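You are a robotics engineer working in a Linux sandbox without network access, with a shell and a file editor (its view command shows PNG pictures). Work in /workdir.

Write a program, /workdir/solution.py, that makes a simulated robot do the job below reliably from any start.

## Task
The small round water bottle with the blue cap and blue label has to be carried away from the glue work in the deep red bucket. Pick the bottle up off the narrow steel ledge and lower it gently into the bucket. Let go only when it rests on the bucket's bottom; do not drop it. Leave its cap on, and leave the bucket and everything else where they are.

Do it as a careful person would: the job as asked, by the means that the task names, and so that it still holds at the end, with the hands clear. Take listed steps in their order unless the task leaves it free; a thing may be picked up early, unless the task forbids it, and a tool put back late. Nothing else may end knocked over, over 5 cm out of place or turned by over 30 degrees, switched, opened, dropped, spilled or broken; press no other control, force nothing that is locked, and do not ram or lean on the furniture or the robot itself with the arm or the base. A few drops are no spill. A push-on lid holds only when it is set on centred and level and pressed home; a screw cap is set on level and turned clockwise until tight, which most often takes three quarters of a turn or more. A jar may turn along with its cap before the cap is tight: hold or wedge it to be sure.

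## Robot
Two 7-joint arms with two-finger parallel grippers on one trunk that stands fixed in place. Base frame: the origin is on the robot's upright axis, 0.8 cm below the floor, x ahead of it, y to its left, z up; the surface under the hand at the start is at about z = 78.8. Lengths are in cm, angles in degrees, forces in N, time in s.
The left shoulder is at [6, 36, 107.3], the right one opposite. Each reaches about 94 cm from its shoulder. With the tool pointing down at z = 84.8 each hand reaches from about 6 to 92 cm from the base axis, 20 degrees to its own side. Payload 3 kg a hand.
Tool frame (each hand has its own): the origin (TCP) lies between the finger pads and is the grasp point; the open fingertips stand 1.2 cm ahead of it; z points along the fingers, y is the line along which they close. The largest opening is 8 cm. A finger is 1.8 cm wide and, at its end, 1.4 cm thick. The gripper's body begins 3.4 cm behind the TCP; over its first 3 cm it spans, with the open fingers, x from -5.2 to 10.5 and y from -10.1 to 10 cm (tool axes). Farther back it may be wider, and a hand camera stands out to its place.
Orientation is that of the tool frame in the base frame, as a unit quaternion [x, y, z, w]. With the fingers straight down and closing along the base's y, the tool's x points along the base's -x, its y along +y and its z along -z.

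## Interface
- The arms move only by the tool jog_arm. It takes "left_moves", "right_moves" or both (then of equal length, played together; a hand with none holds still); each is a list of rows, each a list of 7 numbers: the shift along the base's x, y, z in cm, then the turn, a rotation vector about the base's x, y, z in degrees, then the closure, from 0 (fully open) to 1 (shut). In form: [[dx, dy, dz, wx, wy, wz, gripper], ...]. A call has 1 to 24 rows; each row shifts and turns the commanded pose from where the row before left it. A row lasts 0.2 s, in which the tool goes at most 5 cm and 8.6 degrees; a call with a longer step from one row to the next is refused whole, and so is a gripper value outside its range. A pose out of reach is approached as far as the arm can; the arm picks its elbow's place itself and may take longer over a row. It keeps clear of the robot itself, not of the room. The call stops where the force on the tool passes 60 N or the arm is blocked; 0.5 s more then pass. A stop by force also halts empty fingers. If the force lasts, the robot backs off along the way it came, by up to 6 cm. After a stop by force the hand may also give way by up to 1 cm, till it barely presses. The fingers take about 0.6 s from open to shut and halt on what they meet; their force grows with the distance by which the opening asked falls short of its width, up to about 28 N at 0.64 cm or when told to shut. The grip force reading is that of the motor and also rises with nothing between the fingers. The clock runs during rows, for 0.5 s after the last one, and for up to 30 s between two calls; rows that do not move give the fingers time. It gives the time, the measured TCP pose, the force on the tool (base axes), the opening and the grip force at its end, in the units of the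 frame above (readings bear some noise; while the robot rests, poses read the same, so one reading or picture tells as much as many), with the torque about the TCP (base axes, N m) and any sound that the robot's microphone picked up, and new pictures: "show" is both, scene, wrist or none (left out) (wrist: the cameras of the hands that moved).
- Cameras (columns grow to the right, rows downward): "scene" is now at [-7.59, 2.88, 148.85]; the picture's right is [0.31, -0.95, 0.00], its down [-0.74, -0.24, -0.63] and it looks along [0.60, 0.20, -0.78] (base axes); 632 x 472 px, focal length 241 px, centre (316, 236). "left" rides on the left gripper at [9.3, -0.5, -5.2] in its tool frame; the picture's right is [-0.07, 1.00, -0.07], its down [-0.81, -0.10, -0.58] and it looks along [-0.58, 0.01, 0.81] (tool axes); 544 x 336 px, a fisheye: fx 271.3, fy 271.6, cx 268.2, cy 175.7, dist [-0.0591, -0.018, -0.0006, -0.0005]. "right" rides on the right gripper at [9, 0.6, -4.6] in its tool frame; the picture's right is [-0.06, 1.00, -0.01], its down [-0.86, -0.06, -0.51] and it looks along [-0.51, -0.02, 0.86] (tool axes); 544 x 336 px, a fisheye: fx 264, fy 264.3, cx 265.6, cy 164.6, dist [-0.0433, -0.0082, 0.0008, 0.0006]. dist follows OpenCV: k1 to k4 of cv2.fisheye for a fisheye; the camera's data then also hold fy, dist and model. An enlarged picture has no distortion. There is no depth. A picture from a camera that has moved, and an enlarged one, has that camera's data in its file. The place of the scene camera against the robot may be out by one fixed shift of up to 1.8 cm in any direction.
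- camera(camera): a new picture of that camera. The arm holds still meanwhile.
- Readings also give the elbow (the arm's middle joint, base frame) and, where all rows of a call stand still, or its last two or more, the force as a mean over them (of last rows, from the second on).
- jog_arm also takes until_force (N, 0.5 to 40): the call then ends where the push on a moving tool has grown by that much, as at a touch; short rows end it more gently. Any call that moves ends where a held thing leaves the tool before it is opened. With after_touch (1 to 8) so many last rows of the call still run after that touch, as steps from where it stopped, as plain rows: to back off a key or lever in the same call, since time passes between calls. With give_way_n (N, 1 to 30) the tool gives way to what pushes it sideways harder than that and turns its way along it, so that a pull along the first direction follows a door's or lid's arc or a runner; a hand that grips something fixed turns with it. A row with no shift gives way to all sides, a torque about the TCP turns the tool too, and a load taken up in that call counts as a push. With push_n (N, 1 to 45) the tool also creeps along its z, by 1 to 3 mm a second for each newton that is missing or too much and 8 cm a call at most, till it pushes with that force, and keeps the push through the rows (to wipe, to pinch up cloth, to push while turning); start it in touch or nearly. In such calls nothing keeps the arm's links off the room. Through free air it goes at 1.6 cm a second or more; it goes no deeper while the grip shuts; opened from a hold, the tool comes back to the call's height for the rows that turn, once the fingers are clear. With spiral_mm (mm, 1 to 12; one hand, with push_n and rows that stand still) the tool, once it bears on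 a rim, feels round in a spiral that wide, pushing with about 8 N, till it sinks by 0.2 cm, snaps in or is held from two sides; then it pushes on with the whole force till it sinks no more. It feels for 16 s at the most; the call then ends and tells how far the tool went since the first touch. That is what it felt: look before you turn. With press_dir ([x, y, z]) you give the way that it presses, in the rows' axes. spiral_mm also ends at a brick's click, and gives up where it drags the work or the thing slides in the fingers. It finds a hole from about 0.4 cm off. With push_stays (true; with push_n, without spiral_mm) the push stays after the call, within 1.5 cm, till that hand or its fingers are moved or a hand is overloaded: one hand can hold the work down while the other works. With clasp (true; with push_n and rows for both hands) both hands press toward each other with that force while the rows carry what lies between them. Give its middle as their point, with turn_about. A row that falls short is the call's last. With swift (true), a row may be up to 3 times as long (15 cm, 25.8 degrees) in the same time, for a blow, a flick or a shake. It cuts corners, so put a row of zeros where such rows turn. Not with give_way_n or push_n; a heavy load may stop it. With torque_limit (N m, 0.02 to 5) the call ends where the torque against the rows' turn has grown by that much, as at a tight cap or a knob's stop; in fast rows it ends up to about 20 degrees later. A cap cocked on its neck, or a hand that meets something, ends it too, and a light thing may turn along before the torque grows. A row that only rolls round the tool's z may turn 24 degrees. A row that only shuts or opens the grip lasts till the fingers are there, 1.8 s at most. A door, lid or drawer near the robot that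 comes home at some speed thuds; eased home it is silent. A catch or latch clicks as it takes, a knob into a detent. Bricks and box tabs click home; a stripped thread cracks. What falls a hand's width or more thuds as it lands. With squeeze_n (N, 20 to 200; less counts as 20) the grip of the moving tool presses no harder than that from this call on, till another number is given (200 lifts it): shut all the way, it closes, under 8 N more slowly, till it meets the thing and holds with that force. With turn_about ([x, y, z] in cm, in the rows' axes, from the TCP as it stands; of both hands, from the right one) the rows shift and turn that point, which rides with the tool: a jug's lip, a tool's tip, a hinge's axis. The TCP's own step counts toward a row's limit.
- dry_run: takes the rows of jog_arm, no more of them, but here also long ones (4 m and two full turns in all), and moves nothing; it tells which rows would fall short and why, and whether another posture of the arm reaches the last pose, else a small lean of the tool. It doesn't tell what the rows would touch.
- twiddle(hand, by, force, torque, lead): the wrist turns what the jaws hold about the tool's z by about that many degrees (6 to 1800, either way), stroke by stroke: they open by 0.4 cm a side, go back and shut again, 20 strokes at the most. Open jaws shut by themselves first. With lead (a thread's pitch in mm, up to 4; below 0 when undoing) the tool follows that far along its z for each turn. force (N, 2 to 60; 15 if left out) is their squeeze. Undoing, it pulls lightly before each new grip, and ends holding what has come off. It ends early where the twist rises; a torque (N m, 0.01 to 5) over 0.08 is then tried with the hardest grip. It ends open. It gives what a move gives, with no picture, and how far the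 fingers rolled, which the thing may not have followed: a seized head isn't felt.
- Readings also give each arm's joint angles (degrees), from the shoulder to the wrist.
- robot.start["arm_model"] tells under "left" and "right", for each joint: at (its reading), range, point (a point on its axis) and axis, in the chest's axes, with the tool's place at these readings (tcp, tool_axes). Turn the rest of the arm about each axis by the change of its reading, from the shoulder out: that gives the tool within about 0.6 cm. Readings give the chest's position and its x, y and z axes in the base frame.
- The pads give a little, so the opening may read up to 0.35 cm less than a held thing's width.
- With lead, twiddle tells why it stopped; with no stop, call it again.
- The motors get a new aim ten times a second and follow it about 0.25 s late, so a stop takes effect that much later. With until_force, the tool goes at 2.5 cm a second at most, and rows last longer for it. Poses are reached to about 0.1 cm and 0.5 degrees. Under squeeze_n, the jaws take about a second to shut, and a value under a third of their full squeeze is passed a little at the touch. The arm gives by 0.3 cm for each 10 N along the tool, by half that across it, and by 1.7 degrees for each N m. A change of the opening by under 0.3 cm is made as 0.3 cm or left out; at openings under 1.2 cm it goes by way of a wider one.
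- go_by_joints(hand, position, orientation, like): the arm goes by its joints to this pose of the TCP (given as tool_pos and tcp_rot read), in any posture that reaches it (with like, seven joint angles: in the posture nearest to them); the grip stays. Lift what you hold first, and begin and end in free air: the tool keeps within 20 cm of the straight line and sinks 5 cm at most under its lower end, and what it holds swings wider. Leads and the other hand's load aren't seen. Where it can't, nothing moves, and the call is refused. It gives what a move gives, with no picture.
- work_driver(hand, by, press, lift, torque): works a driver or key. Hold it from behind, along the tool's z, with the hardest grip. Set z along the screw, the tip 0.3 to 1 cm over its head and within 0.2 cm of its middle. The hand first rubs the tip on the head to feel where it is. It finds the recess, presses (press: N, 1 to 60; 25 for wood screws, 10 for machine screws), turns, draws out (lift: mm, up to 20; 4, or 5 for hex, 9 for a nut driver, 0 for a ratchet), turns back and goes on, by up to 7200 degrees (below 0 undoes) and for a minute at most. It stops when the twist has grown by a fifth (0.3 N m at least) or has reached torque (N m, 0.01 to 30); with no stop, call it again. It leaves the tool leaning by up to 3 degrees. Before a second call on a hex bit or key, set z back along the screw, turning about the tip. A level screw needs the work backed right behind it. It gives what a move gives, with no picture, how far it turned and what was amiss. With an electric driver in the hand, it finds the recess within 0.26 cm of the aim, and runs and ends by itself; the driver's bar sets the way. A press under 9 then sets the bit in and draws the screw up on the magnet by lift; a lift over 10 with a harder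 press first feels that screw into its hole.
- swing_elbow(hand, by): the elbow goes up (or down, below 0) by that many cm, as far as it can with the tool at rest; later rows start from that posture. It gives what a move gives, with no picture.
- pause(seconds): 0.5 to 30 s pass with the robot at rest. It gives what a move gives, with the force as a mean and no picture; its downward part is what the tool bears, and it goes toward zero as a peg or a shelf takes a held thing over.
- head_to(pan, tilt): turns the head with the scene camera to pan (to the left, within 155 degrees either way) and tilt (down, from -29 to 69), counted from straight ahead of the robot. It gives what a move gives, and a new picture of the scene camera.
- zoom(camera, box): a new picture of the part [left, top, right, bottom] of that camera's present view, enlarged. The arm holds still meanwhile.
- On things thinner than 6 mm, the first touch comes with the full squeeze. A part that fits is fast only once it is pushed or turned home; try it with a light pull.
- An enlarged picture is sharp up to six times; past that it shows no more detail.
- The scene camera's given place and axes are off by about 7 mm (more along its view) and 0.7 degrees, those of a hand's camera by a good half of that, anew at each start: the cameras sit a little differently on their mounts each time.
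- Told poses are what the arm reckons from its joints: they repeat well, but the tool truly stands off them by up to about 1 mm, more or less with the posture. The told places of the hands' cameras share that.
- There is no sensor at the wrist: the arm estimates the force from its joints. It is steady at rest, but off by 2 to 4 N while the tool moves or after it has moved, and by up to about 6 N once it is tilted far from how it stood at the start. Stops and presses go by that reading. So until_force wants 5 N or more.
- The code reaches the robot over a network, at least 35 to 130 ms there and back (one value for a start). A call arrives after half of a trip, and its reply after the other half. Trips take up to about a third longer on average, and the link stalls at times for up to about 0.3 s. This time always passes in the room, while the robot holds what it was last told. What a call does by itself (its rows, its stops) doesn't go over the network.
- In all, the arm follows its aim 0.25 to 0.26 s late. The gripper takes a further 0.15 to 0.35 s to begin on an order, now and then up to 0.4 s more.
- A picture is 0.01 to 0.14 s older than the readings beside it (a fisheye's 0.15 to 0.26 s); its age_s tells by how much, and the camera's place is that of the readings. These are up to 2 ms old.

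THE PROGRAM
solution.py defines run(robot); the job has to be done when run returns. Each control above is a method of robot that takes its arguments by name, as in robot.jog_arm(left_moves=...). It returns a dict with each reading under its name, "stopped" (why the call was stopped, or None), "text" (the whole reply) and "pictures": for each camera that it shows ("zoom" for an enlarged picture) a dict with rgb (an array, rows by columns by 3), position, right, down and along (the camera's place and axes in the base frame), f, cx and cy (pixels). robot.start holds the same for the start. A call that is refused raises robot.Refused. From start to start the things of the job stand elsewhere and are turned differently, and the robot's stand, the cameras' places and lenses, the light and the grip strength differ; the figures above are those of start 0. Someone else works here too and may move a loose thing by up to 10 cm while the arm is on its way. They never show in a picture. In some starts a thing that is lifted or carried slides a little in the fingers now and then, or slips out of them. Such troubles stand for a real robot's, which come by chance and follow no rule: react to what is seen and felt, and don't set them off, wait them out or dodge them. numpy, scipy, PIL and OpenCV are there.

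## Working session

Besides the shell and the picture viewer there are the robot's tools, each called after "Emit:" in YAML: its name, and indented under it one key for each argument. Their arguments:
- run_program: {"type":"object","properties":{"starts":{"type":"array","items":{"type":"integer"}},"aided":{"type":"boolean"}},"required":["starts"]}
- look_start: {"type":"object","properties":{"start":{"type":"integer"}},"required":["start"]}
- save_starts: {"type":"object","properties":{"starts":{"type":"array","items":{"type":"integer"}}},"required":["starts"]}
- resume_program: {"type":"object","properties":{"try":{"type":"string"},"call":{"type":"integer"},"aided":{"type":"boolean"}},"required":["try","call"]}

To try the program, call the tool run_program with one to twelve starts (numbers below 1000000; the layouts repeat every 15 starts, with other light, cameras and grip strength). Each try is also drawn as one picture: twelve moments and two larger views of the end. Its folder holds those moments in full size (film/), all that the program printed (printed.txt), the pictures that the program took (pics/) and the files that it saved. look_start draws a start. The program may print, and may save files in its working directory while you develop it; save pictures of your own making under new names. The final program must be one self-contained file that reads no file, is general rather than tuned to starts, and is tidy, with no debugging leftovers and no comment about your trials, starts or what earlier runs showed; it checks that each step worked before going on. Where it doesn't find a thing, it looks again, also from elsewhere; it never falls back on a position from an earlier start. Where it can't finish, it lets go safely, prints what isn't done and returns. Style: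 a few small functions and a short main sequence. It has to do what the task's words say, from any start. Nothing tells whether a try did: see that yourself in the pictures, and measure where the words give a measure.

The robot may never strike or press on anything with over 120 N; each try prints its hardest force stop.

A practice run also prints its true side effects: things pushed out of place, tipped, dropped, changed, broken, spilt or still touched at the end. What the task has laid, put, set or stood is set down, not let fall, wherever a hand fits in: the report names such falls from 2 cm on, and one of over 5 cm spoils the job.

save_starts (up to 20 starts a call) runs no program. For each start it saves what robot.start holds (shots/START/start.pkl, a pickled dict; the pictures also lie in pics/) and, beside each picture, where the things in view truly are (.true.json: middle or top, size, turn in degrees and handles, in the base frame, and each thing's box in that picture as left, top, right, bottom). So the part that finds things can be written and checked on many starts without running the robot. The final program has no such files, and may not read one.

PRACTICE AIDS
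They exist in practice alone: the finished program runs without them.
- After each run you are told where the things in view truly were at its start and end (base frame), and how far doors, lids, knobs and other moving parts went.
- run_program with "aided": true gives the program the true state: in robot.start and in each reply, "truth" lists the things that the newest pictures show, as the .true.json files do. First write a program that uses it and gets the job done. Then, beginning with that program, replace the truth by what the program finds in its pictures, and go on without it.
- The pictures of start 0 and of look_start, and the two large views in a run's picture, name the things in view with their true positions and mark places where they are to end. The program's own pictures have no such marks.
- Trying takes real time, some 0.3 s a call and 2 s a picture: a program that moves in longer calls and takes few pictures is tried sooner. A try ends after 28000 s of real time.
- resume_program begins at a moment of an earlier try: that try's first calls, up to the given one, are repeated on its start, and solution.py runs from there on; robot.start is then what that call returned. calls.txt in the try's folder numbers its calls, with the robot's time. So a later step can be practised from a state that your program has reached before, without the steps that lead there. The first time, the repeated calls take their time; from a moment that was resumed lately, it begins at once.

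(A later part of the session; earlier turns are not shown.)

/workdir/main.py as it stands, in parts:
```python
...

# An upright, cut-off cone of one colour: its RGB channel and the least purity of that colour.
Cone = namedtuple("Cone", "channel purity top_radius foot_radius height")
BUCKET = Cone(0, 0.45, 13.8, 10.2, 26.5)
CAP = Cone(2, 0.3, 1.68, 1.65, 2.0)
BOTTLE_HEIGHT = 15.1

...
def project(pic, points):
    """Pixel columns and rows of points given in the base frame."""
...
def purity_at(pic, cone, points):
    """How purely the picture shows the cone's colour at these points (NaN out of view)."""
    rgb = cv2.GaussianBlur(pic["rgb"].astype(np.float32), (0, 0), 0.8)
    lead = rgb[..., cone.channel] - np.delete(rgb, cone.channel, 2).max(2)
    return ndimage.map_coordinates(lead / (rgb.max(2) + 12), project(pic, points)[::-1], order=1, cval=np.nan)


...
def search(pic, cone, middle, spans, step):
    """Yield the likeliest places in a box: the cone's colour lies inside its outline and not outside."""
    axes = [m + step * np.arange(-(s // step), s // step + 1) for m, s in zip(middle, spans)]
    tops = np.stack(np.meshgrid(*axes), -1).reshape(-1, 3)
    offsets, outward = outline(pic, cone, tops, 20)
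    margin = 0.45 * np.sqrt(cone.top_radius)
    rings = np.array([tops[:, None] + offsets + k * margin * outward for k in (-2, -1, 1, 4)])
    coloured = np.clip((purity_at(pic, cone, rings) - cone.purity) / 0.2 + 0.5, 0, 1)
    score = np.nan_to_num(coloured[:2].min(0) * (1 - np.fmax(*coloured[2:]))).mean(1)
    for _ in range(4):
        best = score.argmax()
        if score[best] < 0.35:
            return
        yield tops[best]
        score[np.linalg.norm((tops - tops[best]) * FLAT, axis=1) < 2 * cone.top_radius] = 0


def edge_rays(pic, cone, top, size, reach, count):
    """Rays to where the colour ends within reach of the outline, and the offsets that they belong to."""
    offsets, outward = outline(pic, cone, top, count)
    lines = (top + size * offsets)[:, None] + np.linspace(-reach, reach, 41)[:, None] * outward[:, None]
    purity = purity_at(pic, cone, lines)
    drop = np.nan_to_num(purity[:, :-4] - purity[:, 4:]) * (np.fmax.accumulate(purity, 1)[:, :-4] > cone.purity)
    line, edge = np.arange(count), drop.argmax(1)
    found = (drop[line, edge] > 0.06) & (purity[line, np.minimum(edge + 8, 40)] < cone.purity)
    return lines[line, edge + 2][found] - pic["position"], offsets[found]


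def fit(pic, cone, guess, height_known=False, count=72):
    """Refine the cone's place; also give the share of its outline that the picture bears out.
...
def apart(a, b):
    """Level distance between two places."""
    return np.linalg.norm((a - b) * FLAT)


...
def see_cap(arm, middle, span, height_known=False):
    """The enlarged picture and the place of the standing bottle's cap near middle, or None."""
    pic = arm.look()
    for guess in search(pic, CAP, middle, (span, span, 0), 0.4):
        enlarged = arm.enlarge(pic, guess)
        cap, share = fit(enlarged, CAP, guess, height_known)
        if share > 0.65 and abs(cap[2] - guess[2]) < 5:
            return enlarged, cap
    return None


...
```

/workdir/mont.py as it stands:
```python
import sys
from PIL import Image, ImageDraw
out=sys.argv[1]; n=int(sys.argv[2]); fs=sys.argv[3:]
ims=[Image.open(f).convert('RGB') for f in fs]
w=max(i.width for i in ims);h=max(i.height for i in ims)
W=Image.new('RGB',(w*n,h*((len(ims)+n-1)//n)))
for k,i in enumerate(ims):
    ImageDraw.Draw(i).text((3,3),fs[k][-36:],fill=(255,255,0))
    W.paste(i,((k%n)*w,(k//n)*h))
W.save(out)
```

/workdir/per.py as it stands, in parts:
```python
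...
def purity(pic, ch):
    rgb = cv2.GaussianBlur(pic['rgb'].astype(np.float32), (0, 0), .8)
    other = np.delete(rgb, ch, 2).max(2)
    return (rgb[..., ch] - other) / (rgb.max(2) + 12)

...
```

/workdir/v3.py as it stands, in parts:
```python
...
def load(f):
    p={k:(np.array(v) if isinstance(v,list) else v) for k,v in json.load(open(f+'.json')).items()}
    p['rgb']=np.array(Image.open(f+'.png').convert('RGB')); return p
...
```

```bash
cd /workdir; head -30 runs/006_start32/dbg.txt | cut -c1-170; echo; grep -v -e camera -e zoom runs/006_start33/dbg.txt | cut -c1-130; python3 mont.py m0.png 3 $(ls runs/006_start32/pics/*.png | grep -v 000_ | sed -n 2,7p)
```

```text
1 right 2.6 [35.08, -44.05, 129.25] [-0.8, 2.2, -2.2] 8.0 0.1  
2 left 5.1 [35.08, 43.96, 129.27] [0.0, 0.9, -0.9] 8.0 0.0  
>> find_bucket
3 head_to
   fit ch0 guess [ 57.01  12.   101.29] -> [ 54.51  11.03 103.6 ] 0.72
>> find_bottle
4 right 9.8 [57.53, -16.98, 121.11] [-0.7, 0.7, -0.9] 8.0 0.1  
5 camera
6 zoom
   fit ch2 guess [ 72.51 -13.77  92.2 ] -> [ 71.9  -13.62  92.91] 0.49
7 zoom
   fit ch2 guess [ 72.91 -23.37  92.2 ] -> [ 72.76 -23.57  92.22] 0.35
8 zoom
   fit ch2 guess [ 73.31 -19.77  92.2 ] -> [ 74.4  -19.82  88.99] 0.25
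9 zoom
   fit ch2 guess [64.51 -7.37 92.2 ] -> [64.02 -7.4  92.28] 0.96
>> calibrate
10 right 13.0 [64.01, -7.49, 113.34] [-1.8, 0.5, -1.4] 8.0 0.1  
11 camera
12 zoom
   fit ch2 guess [71.62 -9.8  92.28] -> [72.   -9.24 91.81] 0.51
13 zoom
   fit ch2 guess [ 72.02 -19.    92.28] -> [ 73.28 -19.85  90.07] 0.26
14 zoom
   fit ch2 guess [ 72.42 -15.4   92.28] -> [ 73.22 -16.16  90.84] 0.47
15 zoom
   fit ch2 guess [72.02 -6.2  92.28] -> [73.96 -6.16 88.75] 0.38
16 right 15.2 [64.03, -7.41, 121.18] [0.3, 1.0, -2.8] 8.0 0.1  
17 right 18.3 [34.94, -44.05, 129.4] [-1.5, 1.5, -2.2] 8.0 0.1  
18 left 19.8 [34.98, 44.08, 129.29] [0.3, 0.4, -0.5] 8.0 0.1  

1 right 2.4 [35.06, -44.01, 129.25] [0.7, 2.3, 0.4] 8.0 0.1  
2 left 4.0 [35.05, 44.01, 129.26] [1.0, -1.2, 0.1] 8.0 0.0  
>> find_bucket
3 head_to
   fit ch0 guess [ 55.03  15.99 103.28] -> [ 53.9   15.85 105.6 ] 0.74
>> find_bottle
4 right 9.2 [56.93, -12.1, 123.09] [-0.5, 0.3, 1.0] 8.0 0.2  
   fit ch2 guess [63.5  -5.75 94.2 ] -> [63.75 -5.43 93.71] 0.96
>> calibrate
7 right 12.4 [63.71, -5.4, 114.77] [-0.7, 1.4, -1.2] 8.0 0.0  
   fit ch2 guess [71.75 -8.23 93.71] -> [71.58 -7.96 93.95] 0.46
   fit ch2 guess [63.35 -5.43 93.71] -> [63.68 -5.03 93.51] 1.00
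11 right 16.0 [63.7, -5.04, 114.49] [0.2, 0.2, -0.4] 8.0 0.0  
   fit ch2 guess [63.68 -5.43 93.51] -> [63.92 -5.32 93.56] 1.00
14 right 17.8 [60.72, 1.52, 113.29] [-2.4, 2.3, -0.2] 8.0 0.0  
   fit ch2 guess [63.68 -5.03 93.51] -> [63.84 -5.16 93.4 ] 0.97
17 right 19.9 [66.7, -11.59, 113.3] [-1.6, 1.5, -0.6] 8.0 0.0  
   fit ch2 guess [63.68 -5.83 93.51] -> [63.94 -5.47 93.34] 0.90
20 right 21.5 [67.45, -13.17, 108.44] [-1.8, 3.2, 0.1] 8.0 0.1  
   fit ch2 guess [64.48 -5.83 93.51] -> [63.97 -5.45 93.39] 0.89
   triangulate [63.95 -5.06 92.97] [-0.12  0.01  0.11 -0.01 -0.05 -0.03] miss 0.07
23 right 23.7 [67.4, -13.22, 123.05] [-1.5, 1.6, -1.9] 8.0 0.0  
>> view_bucket
24 right 26.1 [57.02, 9.6, 123.11] [-2.6, 0.5, -0.8] 8.0 0.1  
   fit ch0 guess [ 53.9   15.85 103.6 ] -> [ 54.98  15.67 104.23] 0.79
>> approach
26 right 28.4 [63.97, -5.1, 113.94] [-0.4, 1.0, -1.2] 8.0 0.0  
   fit ch2 guess [63.95 -5.46 92.97] -> [63.99 -5.02 92.97] 1.00
29 right 30.6 [63.93, -4.95, 96.49] [-2.7, 2.7, 3.3] 8.0 0.0  
   fit ch2 guess [63.99 -5.02 92.97] -> [63.87 -5.04 92.97] 0.92
>> pick_up
32 right 32.6 [63.83, -5.07, 91.97] [-0.9, 3.5, 0.9] 8.0 0.0  
33 right 34.5 [63.84, -5.07, 91.97] [-0.8, 3.6, 0.8] 3.35 29.0  
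34 right 35.7 [63.93, -5.13, 93.95] [-0.8, 1.3, -4.0] 3.35 29.2  
>> centre_over
35 right 38.8 [63.88, -5.07, 121.63] [-1.9, 1.5, -3.0] 3.35 28.7  
>> view_bucket
36 right 40.6 [57.79, 9.21, 121.77] [-1.3, 0.5, -1.6] 3.35 28.6  
   fit ch0 guess [ 54.98  15.67 104.23] -> [ 55.02  15.6  104.39] 0.71
38 right 42.0 [54.98, 15.71, 122.0] [-0.5, 1.1, -1.7] 3.35 29.0  
39 right 43.0 [54.79, 16.15, 116.45] [-1.0, 1.9, -1.1] 3.35 28.5  
   fit ch0 guess [ 55.02  15.6  104.39] -> [ 54.75  15.87 104.43] 0.58
>> set_down
41 right 46.8 [54.74, 16.17, 94.72] [-0.3, 1.7, 0.1] 3.35 28.7  
42 right 50.5 [54.83, 16.23, 92.39] [-2.0, 1.9, 0.8] 3.35 29.2 ["stopped in row 15 (right hand): the force on the tool changed by 
43 right 51.9 [54.84, 16.24, 92.39] [-2.2, 1.4, 1.7] 3.35 29.1 ["stopped in row 4 (right hand): the force on the tool changed by a
44 right 53.3 [54.73, 16.23, 92.38] [-3.1, 2.5, 0.0] 8.0 0.0  
>> withdraw
45 right 54.9 [54.78, 16.22, 96.34] [1.0, 2.2, -0.5] 8.0 0.0  
46 right 57.3 [54.71, 16.2, 116.4] [-1.1, 2.8, -0.2] 8.0 0.2  
   fit ch2 guess [54.73 15.83 93.43] -> [54.93 16.05 93.91] 0.99
```

View /workdir/m0.png

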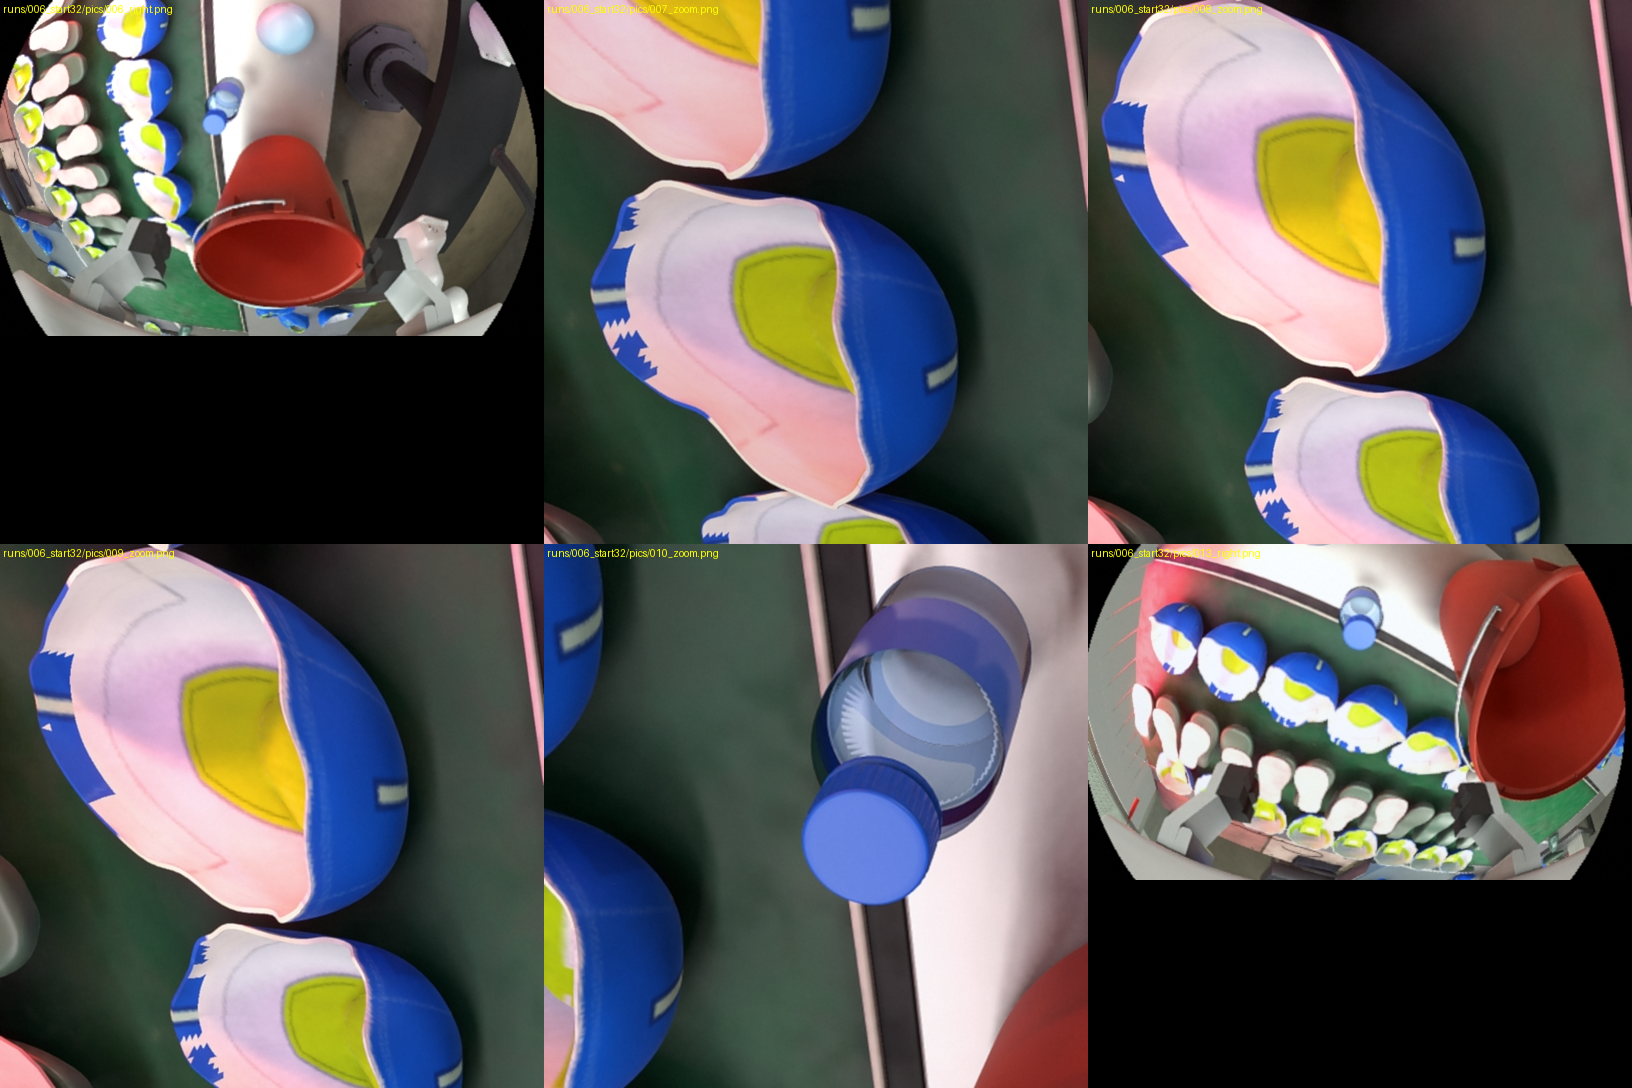

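```bash
cd /workdir; python3 - <<'E'
s=open('main.py').read()
s=s.replace('''# An upright, cut-off cone of one colour: its RGB channel and the least purity of that colour.
Cone = namedtuple("Cone", "channel purity top_radius foot_radius height")
BUCKET = Cone(0, 0.45, 13.8, 10.2, 26.5)
CAP = Cone(2, 0.3, 1.68, 1.65, 2.0)
''','''# An upright, cut-off cone of one colour: its RGB channel, and the purities of that colour which,
# depending on the light, part it from its surroundings.
Cone = namedtuple("Cone", "channel levels top_radius foot_radius height")
BUCKET = Cone(0, (0.3, 0.4, 0.5, 0.6), 13.8, 10.2, 26.5)
CAP = Cone(2, (0.12, 0.18, 0.24, 0.3, 0.37, 0.45), 1.68, 1.65, 2.0)
''')
s=s.replace('''    coloured = np.clip((purity_at(pic, cone, rings) - cone.purity) / 0.2 + 0.5, 0, 1)
    score = np.nan_to_num(coloured[:2].min(0) * (1 - np.fmax(*coloured[2:]))).mean(1)
    for _ in range(4):
''','''    purity = purity_at(pic, cone, rings)
    inside, outside = np.minimum(*purity[:2]), np.fmax(*purity[2:])
    gaps = (np.nan_to_num(np.minimum(inside - level, level - outside), nan=-1) for level in cone.levels)
    score = np.max([np.clip(0.5 + gap / 0.1, 0, 1).mean(1) for gap in gaps], 0)
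    score -= 0.1 * np.linalg.norm(tops - middle, axis=1) / max(spans)
    for _ in range(5):
''')
s=s.replace('''    drop = np.nan_to_num(purity[:, :-4] - purity[:, 4:]) * (np.fmax.accumulate(purity, 1)[:, :-4] > cone.purity)
''','''    level = max(cone.levels[0], 0.7 * np.percentile(np.nan_to_num(purity[:, :10]), 70))
    drop = np.nan_to_num(purity[:, :-4] - purity[:, 4:]) * (np.fmax.accumulate(purity, 1)[:, :-4] > level)
''')
s=s.replace('''(drop[line, edge] > 0.06) & (purity[line, np.minimum(edge + 8, 40)] < cone.purity)''','''(drop[line, edge] > 0.05) & (purity[line, np.minimum(edge + 8, 40)] < level)''')
open('main.py','w').write(s)
E
cat > ev.py <<'E'
import os; os.environ['OMP_NUM_THREADS']='1'; os.environ['OPENBLAS_NUM_THREADS']='1'
from main import *
import pickle,glob,json,sys,re,time
from multiprocessing import Pool
np.set_printoptions(precision=2,suppress=True,linewidth=200)
def truth(s):
    T={t['name']:t for t in json.load(open(f'shots/{s%15}/pics/000_scene.true.json'))['things']}
    z0=T['small water bottle']['foot_top_z'][0]
    return np.r_[T['small water bottle']['centre'][:2],z0+15.13],np.r_[T['red bucket']['centre'][:2],z0+26.5]
AUG={'none':(1,[1,1,1],1),'bright':(1.25,[1,1,1],1),'dark':(.55,[1,1,1],1),'warm':(1,[1.1,1,.9],1),'cold':(1,[.9,1,1.1],1),'pale':(1,[1,1,1],.7)}
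def aug(p,a):
    g,c,sat=AUG[a]; x=p['rgb'].astype(float); m=x.mean(2,keepdims=True)
    return {**p,'rgb':np.clip((m+(x-m)*sat)*g*np.array(c),0,255).astype(np.uint8)}
def job(f):
    cv2.setNumThreads(1)
    s=int(re.search(r'start(\d+)',f)[1]); cap,rim=truth(s); out=[]
    held=False; st=None; first=True
    for n,name,k,r in pickle.load(open(f,'rb'))[:50]:
        if name=='jog_arm': st=r; held=held or r['right_finger_gap']<5
        if name not in('camera','zoom','head_to'): continue
        p0=list(r['pictures'].values())[0]
        overb=apart(np.array(st['right_tool_pos']),rim)<9
        for a in AUG:
            p=aug(p0,a)
            if name=='head_to' or (name=='camera' and overb):
                if name=='camera' and st['right_tool_pos'][2]<rim[2]+8: continue
                g=next(search(p,BUCKET,*((np.array([55,0,107.3]),(35,50,12)) if name=='head_to' else (rim+[3,-3,1],(14,14,4))),2.),None)
                e,q=fit(p,BUCKET,g) if g is not None else (rim*0,0)
                out.append((name+' bucket',a,s,n,apart(e,rim),q))
            elif held: pass
            elif name=='camera':
                sp=28 if first else 13
                G=list(search(p,CAP,cap+([-8,-6,2] if first else [3,3,.5]),(sp,sp,0),.4))
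                rk=[i for i,g in enumerate(G) if apart(g,cap)<3]
                out.append(('search',a,s,n,rk[0] if rk else 9,1))
            elif np.linalg.norm(project(p,cap)-272)<120:
                e,q=fit(p,CAP,cap+[.2,.2,0]); out.append(('zoom',a,s,n,np.linalg.norm(e-cap),q))
            else:
                d=p['along']+p['right']*(272-p['cx'])/p['f']+p['down']*(272-p['cy'])/p['f']
                e,q=fit(p,CAP,p['position']+d*(cap[2]-p['position'][2])/d[2])
                if apart(e,cap)>3: out.append(('false',a,s,n,q,q))
        if name=='camera': first=False
    return out
if __name__=='__main__':
    with Pool() as P: O=sum(P.map(job,sorted(sum((glob.glob(f'runs/{g}_*/log.pkl') for g in sys.argv[1:]),[]))),[])
    for kind in sorted({o[0] for o in O}):
        for a in AUG:
            X=[o for o in O if o[:2]==(kind,a)]
            w=max(X,key=lambda o:o[4]); l=min(X,key=lambda o:o[5])
            print(f'{kind:15s}{a:7s} n={len(X)} mean {np.mean([o[4] for o in X]):.2f} worst {w[4]:.2f} @{w[2:4]} minq {l[5]:.2f} @{l[2:4]}')
E
nproc; time python3 ev.py 006
```

```text
2
camera bucket  none    n=20 mean 0.39 worst 0.71 @(21, 47) minq 0.51 @(30, 39)
camera bucket  bright  n=20 mean 0.38 worst 0.69 @(21, 47) minq 0.51 @(24, 39)
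camera bucket  dark    n=20 mean 0.39 worst 0.71 @(21, 47) minq 0.53 @(24, 39)
camera bucket  warm    n=20 mean 0.40 worst 0.68 @(21, 47) minq 0.50 @(30, 39)
camera bucket  cold    n=20 mean 0.39 worst 0.72 @(21, 40) minq 0.50 @(24, 39)
camera bucket  pale    n=20 mean 0.39 worst 0.71 @(21, 47) minq 0.49 @(30, 39)
false          none    n=21 mean 0.31 worst 0.53 @(32, 12) minq 0.00 @(32, 8)
false          bright  n=21 mean 0.32 worst 0.54 @(32, 22) minq 0.00 @(32, 8)
false          dark    n=21 mean 0.30 worst 0.53 @(32, 42) minq 0.00 @(32, 8)
false          warm    n=21 mean 0.28 worst 0.53 @(32, 42) minq 0.00 @(32, 8)
false          cold    n=21 mean 0.30 worst 0.54 @(32, 12) minq 0.00 @(32, 7)
false          pale    n=21 mean 0.26 worst 0.53 @(32, 12) minq 0.00 @(32, 6)
head_to bucket none    n=9 mean 1.31 worst 2.26 @(21, 3) minq 0.61 @(33, 3)
head_to bucket bright  n=9 mean 1.31 worst 2.27 @(21, 3) minq 0.58 @(33, 3)
head_to bucket dark    n=9 mean 1.30 worst 2.25 @(21, 3) minq 0.57 @(33, 3)
head_to bucket warm    n=9 mean 1.30 worst 2.14 @(21, 3) minq 0.57 @(33, 3)
head_to bucket cold    n=9 mean 1.36 worst 2.26 @(21, 3) minq 0.58 @(24, 3)
head_to bucket pale    n=9 mean 1.35 worst 2.30 @(21, 3) minq 0.61 @(33, 3)
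search         none    n=46 mean 0.00 worst 0.00 @(20, 5) minq 1.00 @(20, 5)
search         bright  n=46 mean 0.57 worst 9.00 @(32, 5) minq 1.00 @(20, 5)
search         dark    n=46 mean 0.00 worst 0.00 @(20, 5) minq 1.00 @(20, 5)
search         warm    n=46 mean 0.00 worst 0.00 @(20, 5) minq 1.00 @(20, 5)
search         cold    n=46 mean 0.00 worst 0.00 @(20, 5) minq 1.00 @(20, 5)
search         pale    n=46 mean 0.00 worst 0.00 @(20, 5) minq 1.00 @(20, 5)
zoom           none    n=43 mean 0.71 worst 1.78 @(30, 6) minq 0.83 @(21, 22)
zoom           bright  n=43 mean 0.71 worst 1.83 @(30, 6) minq 0.83 @(21, 22)
zoom           dark    n=43 mean 0.71 worst 1.76 @(30, 6) minq 0.85 @(21, 22)
zoom           warm    n=43 mean 0.70 worst 1.79 @(30, 6) minq 0.86 @(21, 22)
zoom           cold    n=43 mean 0.71 worst 1.72 @(30, 6) minq 0.83 @(21, 22)
zoom           pale    n=43 mean 0.70 worst 1.73 @(30, 6) minq 0.83 @(21, 22)
real	0m41.502s
user	1m9.986s
sys	0m2.542s
```

```bash
cd /workdir; python3 - <<'E'
s=open('main.py').read()
s=s.replace('''    for guess in search(pic, CAP, middle, (span, span, 0), 0.4):''','''    for guess in (*search(pic, CAP, middle, (span, span, 0), 0.4), middle):''')
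s=s.replace("share > 0.65","share > 0.68")
open('main.py','w').write(s)
E
cat main.py debug_tail.py > solution.py
```

```text
(no output)
```

Emit:
run_program:
  starts: [32,101,102,103,104,105,106,107,108,109,110,111]

```text
start 32: the program ran to its end; ended at 58 s after 47 calls; force stops 0; side effects: none; picture: runs/007_start32/film.png
truly, at the start (base frame, cm): small water bottle middle [65.5, -7.1, 84.4], turned 132.0 degrees; red bucket middle [54.0, 12.4, 90.3], turned 94.0 degrees; red bucket handle middle [67.2, 13.3, 100.8], turned to 93.0 degrees (shut 93.0, open -93.0)
truly, at the end (base frame, cm): small water bottle middle [53.6, 12.6, 84.8], turned 132.0 degrees; red bucket middle [54.0, 12.4, 90.3], turned 94.0 degrees; red bucket handle middle [67.2, 13.3, 100.8], turned to 93.0 degrees (shut 93.0, open -93.0); screw cap middle [53.6, 12.6, 91.8], turned 132.0 degrees
truly, parts that move: red bucket handle turns from 93 (shut) to -93 (open) degrees: 93 at the start, 93 to 93 on the way, 93 at the end; ninth entry curtain strip turns from 0 (shut) to 60 (open) degrees: -0 at the start, -0 to -0 on the way, -0 at the end; eighth entry curtain strip turns from 0 (shut) to 60 (open) degrees: -0 at the start, -0 to -0 on the way, -0 at the end
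Done: the bottle stands in the bucket.

start 101: the program ran to its end; ended at 58 s after 47 calls; force stops 0; side effects: none; picture: runs/007_start101/film.png
truly, at the start (base frame, cm): small water bottle middle [49.2, -21.4, 85.3], turned 74.0 degrees; red bucket middle [57.0, -0.8, 91.1], turned 83.0 degrees; red bucket handle middle [70.2, -2.4, 101.7], turned to 93.0 degrees (shut 93.0, open -93.0); screw cap middle [49.2, -21.4, 92.2], turned 74.0 degrees
truly, at the end (base frame, cm): small water bottle middle [57.2, -0.2, 85.7], turned 74.0 degrees; red bucket middle [57.0, -0.8, 91.1], turned 83.0 degrees; red bucket handle middle [70.2, -2.4, 101.7], turned to 93.0 degrees (shut 93.0, open -93.0); screw cap middle [57.2, -0.2, 92.6], turned 74.0 degrees
truly, parts that move: red bucket handle turns from 93 (shut) to -93 (open) degrees: 93 at the start, 93 to 93 on the way, 93 at the end; ninth entry curtain strip turns from 0 (shut) to 60 (open) degrees: -0 at the start, -0 to -0 on the way, -0 at the end
Done: the bottle stands in the bucket.

start 102: the program ran to its end; ended at 56 s after 47 calls; force stops 0; side effects: none; picture: runs/007_start102/film.png
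truly, at the start (base frame, cm): small water bottle middle [59.4, -13.1, 84.5], turned -152.0 degrees; red bucket middle [54.5, 8.7, 90.3], turned 86.0 degrees; red bucket handle middle [67.7, 7.7, 100.9], turned to 93.0 degrees (shut 93.0, open -93.0); screw cap middle [59.4, -13.1, 91.4], turned -152.0 degrees
truly, at the end (base frame, cm): small water bottle middle [54.5, 9.1, 84.9], turned -152.0 degrees; red bucket middle [54.5, 8.7, 90.3], turned 86.0 degrees; red bucket handle middle [67.7, 7.7, 100.9], turned to 93.0 degrees (shut 93.0, open -93.0); screw cap middle [54.5, 9.1, 91.8], turned -152.0 degrees
truly, parts that move: red bucket handle turns from 93 (shut) to -93 (open) degrees: 93 at the start, 93 to 93 on the way, 93 at the end; ninth entry curtain strip turns from 0 (shut) to 60 (open) degrees: -0 at the start, -0 to -0 on the way, -0 at the end; eighth entry curtain strip turns from 0 (shut) to 60 (open) degrees: -0 at the start, -0 to -0 on the way, -0 at the end; seventh entry curtain strip turns from 0 (shut) to 60 (open) degrees: -0 at the start, -0 to -0 on the way, -0 at the end
Done: the bottle stands in the bucket.

start 103: the program ran to its end; ended at 57 s after 47 calls; force stops 0; side effects: none; picture: runs/007_start103/film.png
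truly, at the start (base frame, cm): small water bottle middle [50.9, -7.0, 86.1], turned -43.0 degrees; red bucket middle [51.1, 14.0, 91.9], turned 87.0 degrees; red bucket handle middle [64.4, 13.2, 102.5], turned to 93.0 degrees (shut 93.0, open -93.0); screw cap middle [50.9, -7.0, 93.0], turned -43.0 degrees
truly, at the end (base frame, cm): small water bottle middle [51.4, 14.7, 86.5], turned -42.0 degrees; red bucket middle [51.1, 14.0, 91.9], turned 87.0 degrees; red bucket handle middle [64.4, 13.2, 102.5], turned to 93.0 degrees (shut 93.0, open -93.0); screw cap middle [51.4, 14.7, 93.4], turned -42.0 degrees
truly, parts that move: red bucket handle turns from 93 (shut) to -93 (open) degrees: 93 at the start, 93 to 93 on the way, 93 at the end; ninth entry curtain strip turns from 0 (shut) to 60 (open) degrees: -0 at the start, -0 to -0 on the way, -0 at the end
Done: the bottle stands in the bucket.

start 104: the program ran to its end; ended at 57 s after 47 calls; force stops 0; side effects: none; picture: runs/007_start104/film.png
truly, at the start (base frame, cm): small water bottle middle [42.0, -3.3, 84.4], turned 62.0 degrees; red bucket middle [45.9, 19.1, 90.3], turned 94.0 degrees; red bucket handle middle [59.2, 20.0, 100.8], turned to 93.0 degrees (shut 93.0, open -93.0); screw cap middle [42.0, -3.3, 91.4], turned 62.0 degrees
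truly, at the end (base frame, cm): small water bottle middle [45.9, 19.6, 84.8], turned 62.0 degrees; red bucket middle [45.9, 19.1, 90.3], turned 94.0 degrees; red bucket handle middle [59.2, 20.0, 100.8], turned to 93.0 degrees (shut 93.0, open -93.0); screw cap middle [45.9, 19.6, 91.8], turned 62.0 degrees
truly, parts that move: red bucket handle turns from 93 (shut) to -93 (open) degrees: 93 at the start, 93 to 93 on the way, 93 at the end
Done: the bottle stands in the bucket.

start 105: the program ran to its end; ended at 56 s after 47 calls; force stops 0; side effects: none; picture: runs/007_start105/film.png
truly, at the start (base frame, cm): small water bottle middle [46.2, -17.9, 86.2], turned -91.0 degrees; red bucket middle [51.5, 10.9, 92.0], turned -87.0 degrees; red bucket handle middle [38.3, 10.3, 102.6], turned to 93.0 degrees (shut 93.0, open -93.0); screw cap middle [46.2, -17.9, 93.1], turned -91.0 degrees
truly, at the end (base frame, cm): small water bottle middle [51.6, 11.5, 86.6], turned -92.0 degrees; red bucket middle [51.5, 10.9, 92.0], turned -87.0 degrees; red bucket handle middle [38.3, 10.3, 102.6], turned to 93.0 degrees (shut 93.0, open -93.0); screw cap middle [51.6, 11.5, 93.5], turned -92.0 degrees; glued upper middle [76.8, 7.5, 80.3]; glued upper middle [75.1, 21.8, 80.3]
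truly, parts that move: red bucket handle turns from 93 (shut) to -93 (open) degrees: 93 at the start, 93 to 93 on the way, 93 at the end; ninth entry curtain strip turns from 0 (shut) to 60 (open) degrees: -0 at the start, -0 to -0 on the way, -0 at the end
Done: the bottle stands in the bucket.

start 106: the program ran to its end; ended at 55 s after 47 calls; force stops 0; side effects: none; picture: runs/007_start106/film.png
truly, at the start (base frame, cm): small water bottle middle [43.1, -12.1, 85.9], turned -165.0 degrees; red bucket middle [48.1, 11.3, 91.7], turned 92.0 degrees; red bucket handle middle [61.4, 11.7, 102.3], turned to 93.0 degrees (shut 93.0, open -93.0); screw cap middle [43.1, -12.1, 92.8], turned -165.0 degrees
truly, at the end (base frame, cm): small water bottle middle [48.1, 11.7, 86.3], turned -164.0 degrees; red bucket middle [48.1, 11.3, 91.7], turned 92.0 degrees; red bucket handle middle [61.4, 11.7, 102.3], turned to 93.0 degrees (shut 93.0, open -93.0); screw cap middle [48.1, 11.7, 93.2], turned -164.0 degrees
truly, parts that move: red bucket handle turns from 93 (shut) to -93 (open) degrees: 93 at the start, 93 to 93 on the way, 93 at the end
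Done: the bottle stands in the bucket.

start 107: the program ran to its end; ended at 55 s after 47 calls; force stops 0; side effects: none; picture: runs/007_start107/film.png
truly, at the start (base frame, cm): small water bottle middle [65.5, -7.1, 84.4], turned 132.0 degrees; red bucket middle [54.0, 12.4, 90.3], turned 94.0 degrees; red bucket handle middle [67.2, 13.3, 100.8], turned to 93.0 degrees (shut 93.0, open -93.0); screw cap middle [65.5, -7.1, 91.4], turned 132.0 degrees
truly, at the end (base frame, cm): small water bottle middle [53.6, 13.0, 84.8], turned 132.0 degrees; red bucket middle [54.0, 12.4, 90.3], turned 94.0 degrees; red bucket handle middle [67.2, 13.3, 100.8], turned to 93.0 degrees (shut 93.0, open -93.0); screw cap middle [53.6, 13.0, 91.8], turned 132.0 degrees
truly, parts that move: red bucket handle turns from 93 (shut) to -93 (open) degrees: 93 at the start, 93 to 93 on the way, 93 at the end; ninth entry curtain strip turns from 0 (shut) to 60 (open) degrees: -0 at the start, -0 to -0 on the way, -0 at the end; eighth entry curtain strip turns from 0 (shut) to 60 (open) degrees: -0 at the start, -0 to -0 on the way, -0 at the end
Done: the bottle stands in the bucket.

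start 108: the program ran to its end; ended at 58 s after 47 calls; force stops 0; side effects: none; picture: runs/007_start108/film.png
truly, at the start (base frame, cm): small water bottle middle [63.8, -5.0, 85.4], turned -159.0 degrees; red bucket middle [54.7, 15.9, 91.2], turned 91.0 degrees; screw cap middle [63.8, -5.0, 92.3], turned -159.0 degrees; red bucket handle middle [68.0, 16.1, 101.8], turned to 93.0 degrees (shut 93.0, open -93.0)
truly, at the end (base frame, cm): small water bottle middle [54.4, 16.4, 85.8], turned -159.0 degrees; red bucket middle [54.7, 15.9, 91.2], turned 91.0 degrees; red bucket handle middle [68.0, 16.1, 101.8], turned to 93.0 degrees (shut 93.0, open -93.0); screw cap middle [54.4, 16.4, 92.7], turned -159.0 degrees
truly, parts that move: red bucket handle turns from 93 (shut) to -93 (open) degrees: 93 at the start, 93 to 93 on the way, 93 at the end; ninth entry curtain strip turns from 0 (shut) to 60 (open) degrees: -0 at the start, -0 to -0 on the way, -0 at the end; eighth entry curtain strip turns from 0 (shut) to 60 (open) degrees: -0 at the start, -0 to -0 on the way, -0 at the end
Done: the bottle stands in the bucket.

start 109: the program ran to its end; ended at 55 s after 47 calls; force stops 0; side effects: none; picture: runs/007_start109/film.png
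truly, at the start (base frame, cm): small water bottle middle [48.2, -13.3, 85.7], turned 0.0 degrees; red bucket middle [55.6, 6.7, 91.5], turned 86.0 degrees; screw cap middle [48.2, -13.3, 92.6], turned 0.0 degrees; red bucket handle middle [68.8, 5.7, 102.1], turned to 93.0 degrees (shut 93.0, open -93.0)
truly, at the end (base frame, cm): small water bottle middle [55.7, 7.1, 86.1], turned -1.0 degrees; red bucket middle [55.6, 6.7, 91.5], turned 86.0 degrees; red bucket handle middle [68.8, 5.7, 102.1], turned to 93.0 degrees (shut 93.0, open -93.0); screw cap middle [55.7, 7.1, 93.0], turned -1.0 degrees
truly, parts that move: red bucket handle turns from 93 (shut) to -93 (open) degrees: 93 at the start, 93 to 93 on the way, 93 at the end
Done: the bottle stands in the bucket.

start 110: the program ran to its end; ended at 57 s after 47 calls; force stops 0; side effects: none; picture: runs/007_start110/film.png
truly, at the start (base frame, cm): small water bottle middle [47.7, -17.9, 86.1], turned 89.0 degrees; red bucket middle [52.3, 4.6, 91.9], turned 84.0 degrees; red bucket handle middle [65.5, 3.2, 102.5], turned to 93.0 degrees (shut 93.0, open -93.0); screw cap middle [47.7, -17.9, 93.0], turned 89.0 degrees
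truly, at the end (base frame, cm): small water bottle middle [52.6, 5.1, 86.5], turned 89.0 degrees; red bucket middle [52.3, 4.6, 91.9], turned 84.0 degrees; red bucket handle middle [65.5, 3.2, 102.5], turned to 93.0 degrees (shut 93.0, open -93.0); screw cap middle [52.6, 5.1, 93.4], turned 89.0 degrees
truly, parts that move: red bucket handle turns from 93 (shut) to -93 (open) degrees: 93 at the start, 93 to 93 on the way, 93 at the end; ninth entry curtain strip turns from 0 (shut) to 60 (open) degrees: -0 at the start, -0 to -0 on the way, -0 at the end
Done: the bottle stands in the bucket.

start 111: the program ran to its end; ended at 61 s after 47 calls; force stops 0; side effects: none; picture: runs/007_start111/film.png
truly, at the start (base frame, cm): small water bottle middle [54.6, -12.3, 86.3], turned 100.0 degrees; red bucket middle [52.8, 12.2, 92.1], turned 94.0 degrees; red bucket handle middle [66.0, 13.3, 102.7], turned to 93.0 degrees (shut 93.0, open -93.0); screw cap middle [54.6, -12.3, 93.2], turned 100.0 degrees
truly, at the end (base frame, cm): small water bottle middle [52.6, 12.7, 86.7], turned 99.0 degrees; red bucket middle [52.8, 12.2, 92.1], turned 94.0 degrees; red bucket handle middle [66.0, 13.3, 102.7], turned to 93.0 degrees (shut 93.0, open -93.0); screw cap middle [52.6, 12.7, 93.6], turned 99.0 degrees
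truly, parts that move: red bucket handle turns from 93 (shut) to -93 (open) degrees: 93 at the start, 93 to 93 on the way, 93 at the end; ninth entry curtain strip turns from 0 (shut) to 60 (open) degrees: -0 at the start, -0 to -0 on the way, -0 at the end
Done: the bottle stands in the bucket.
```

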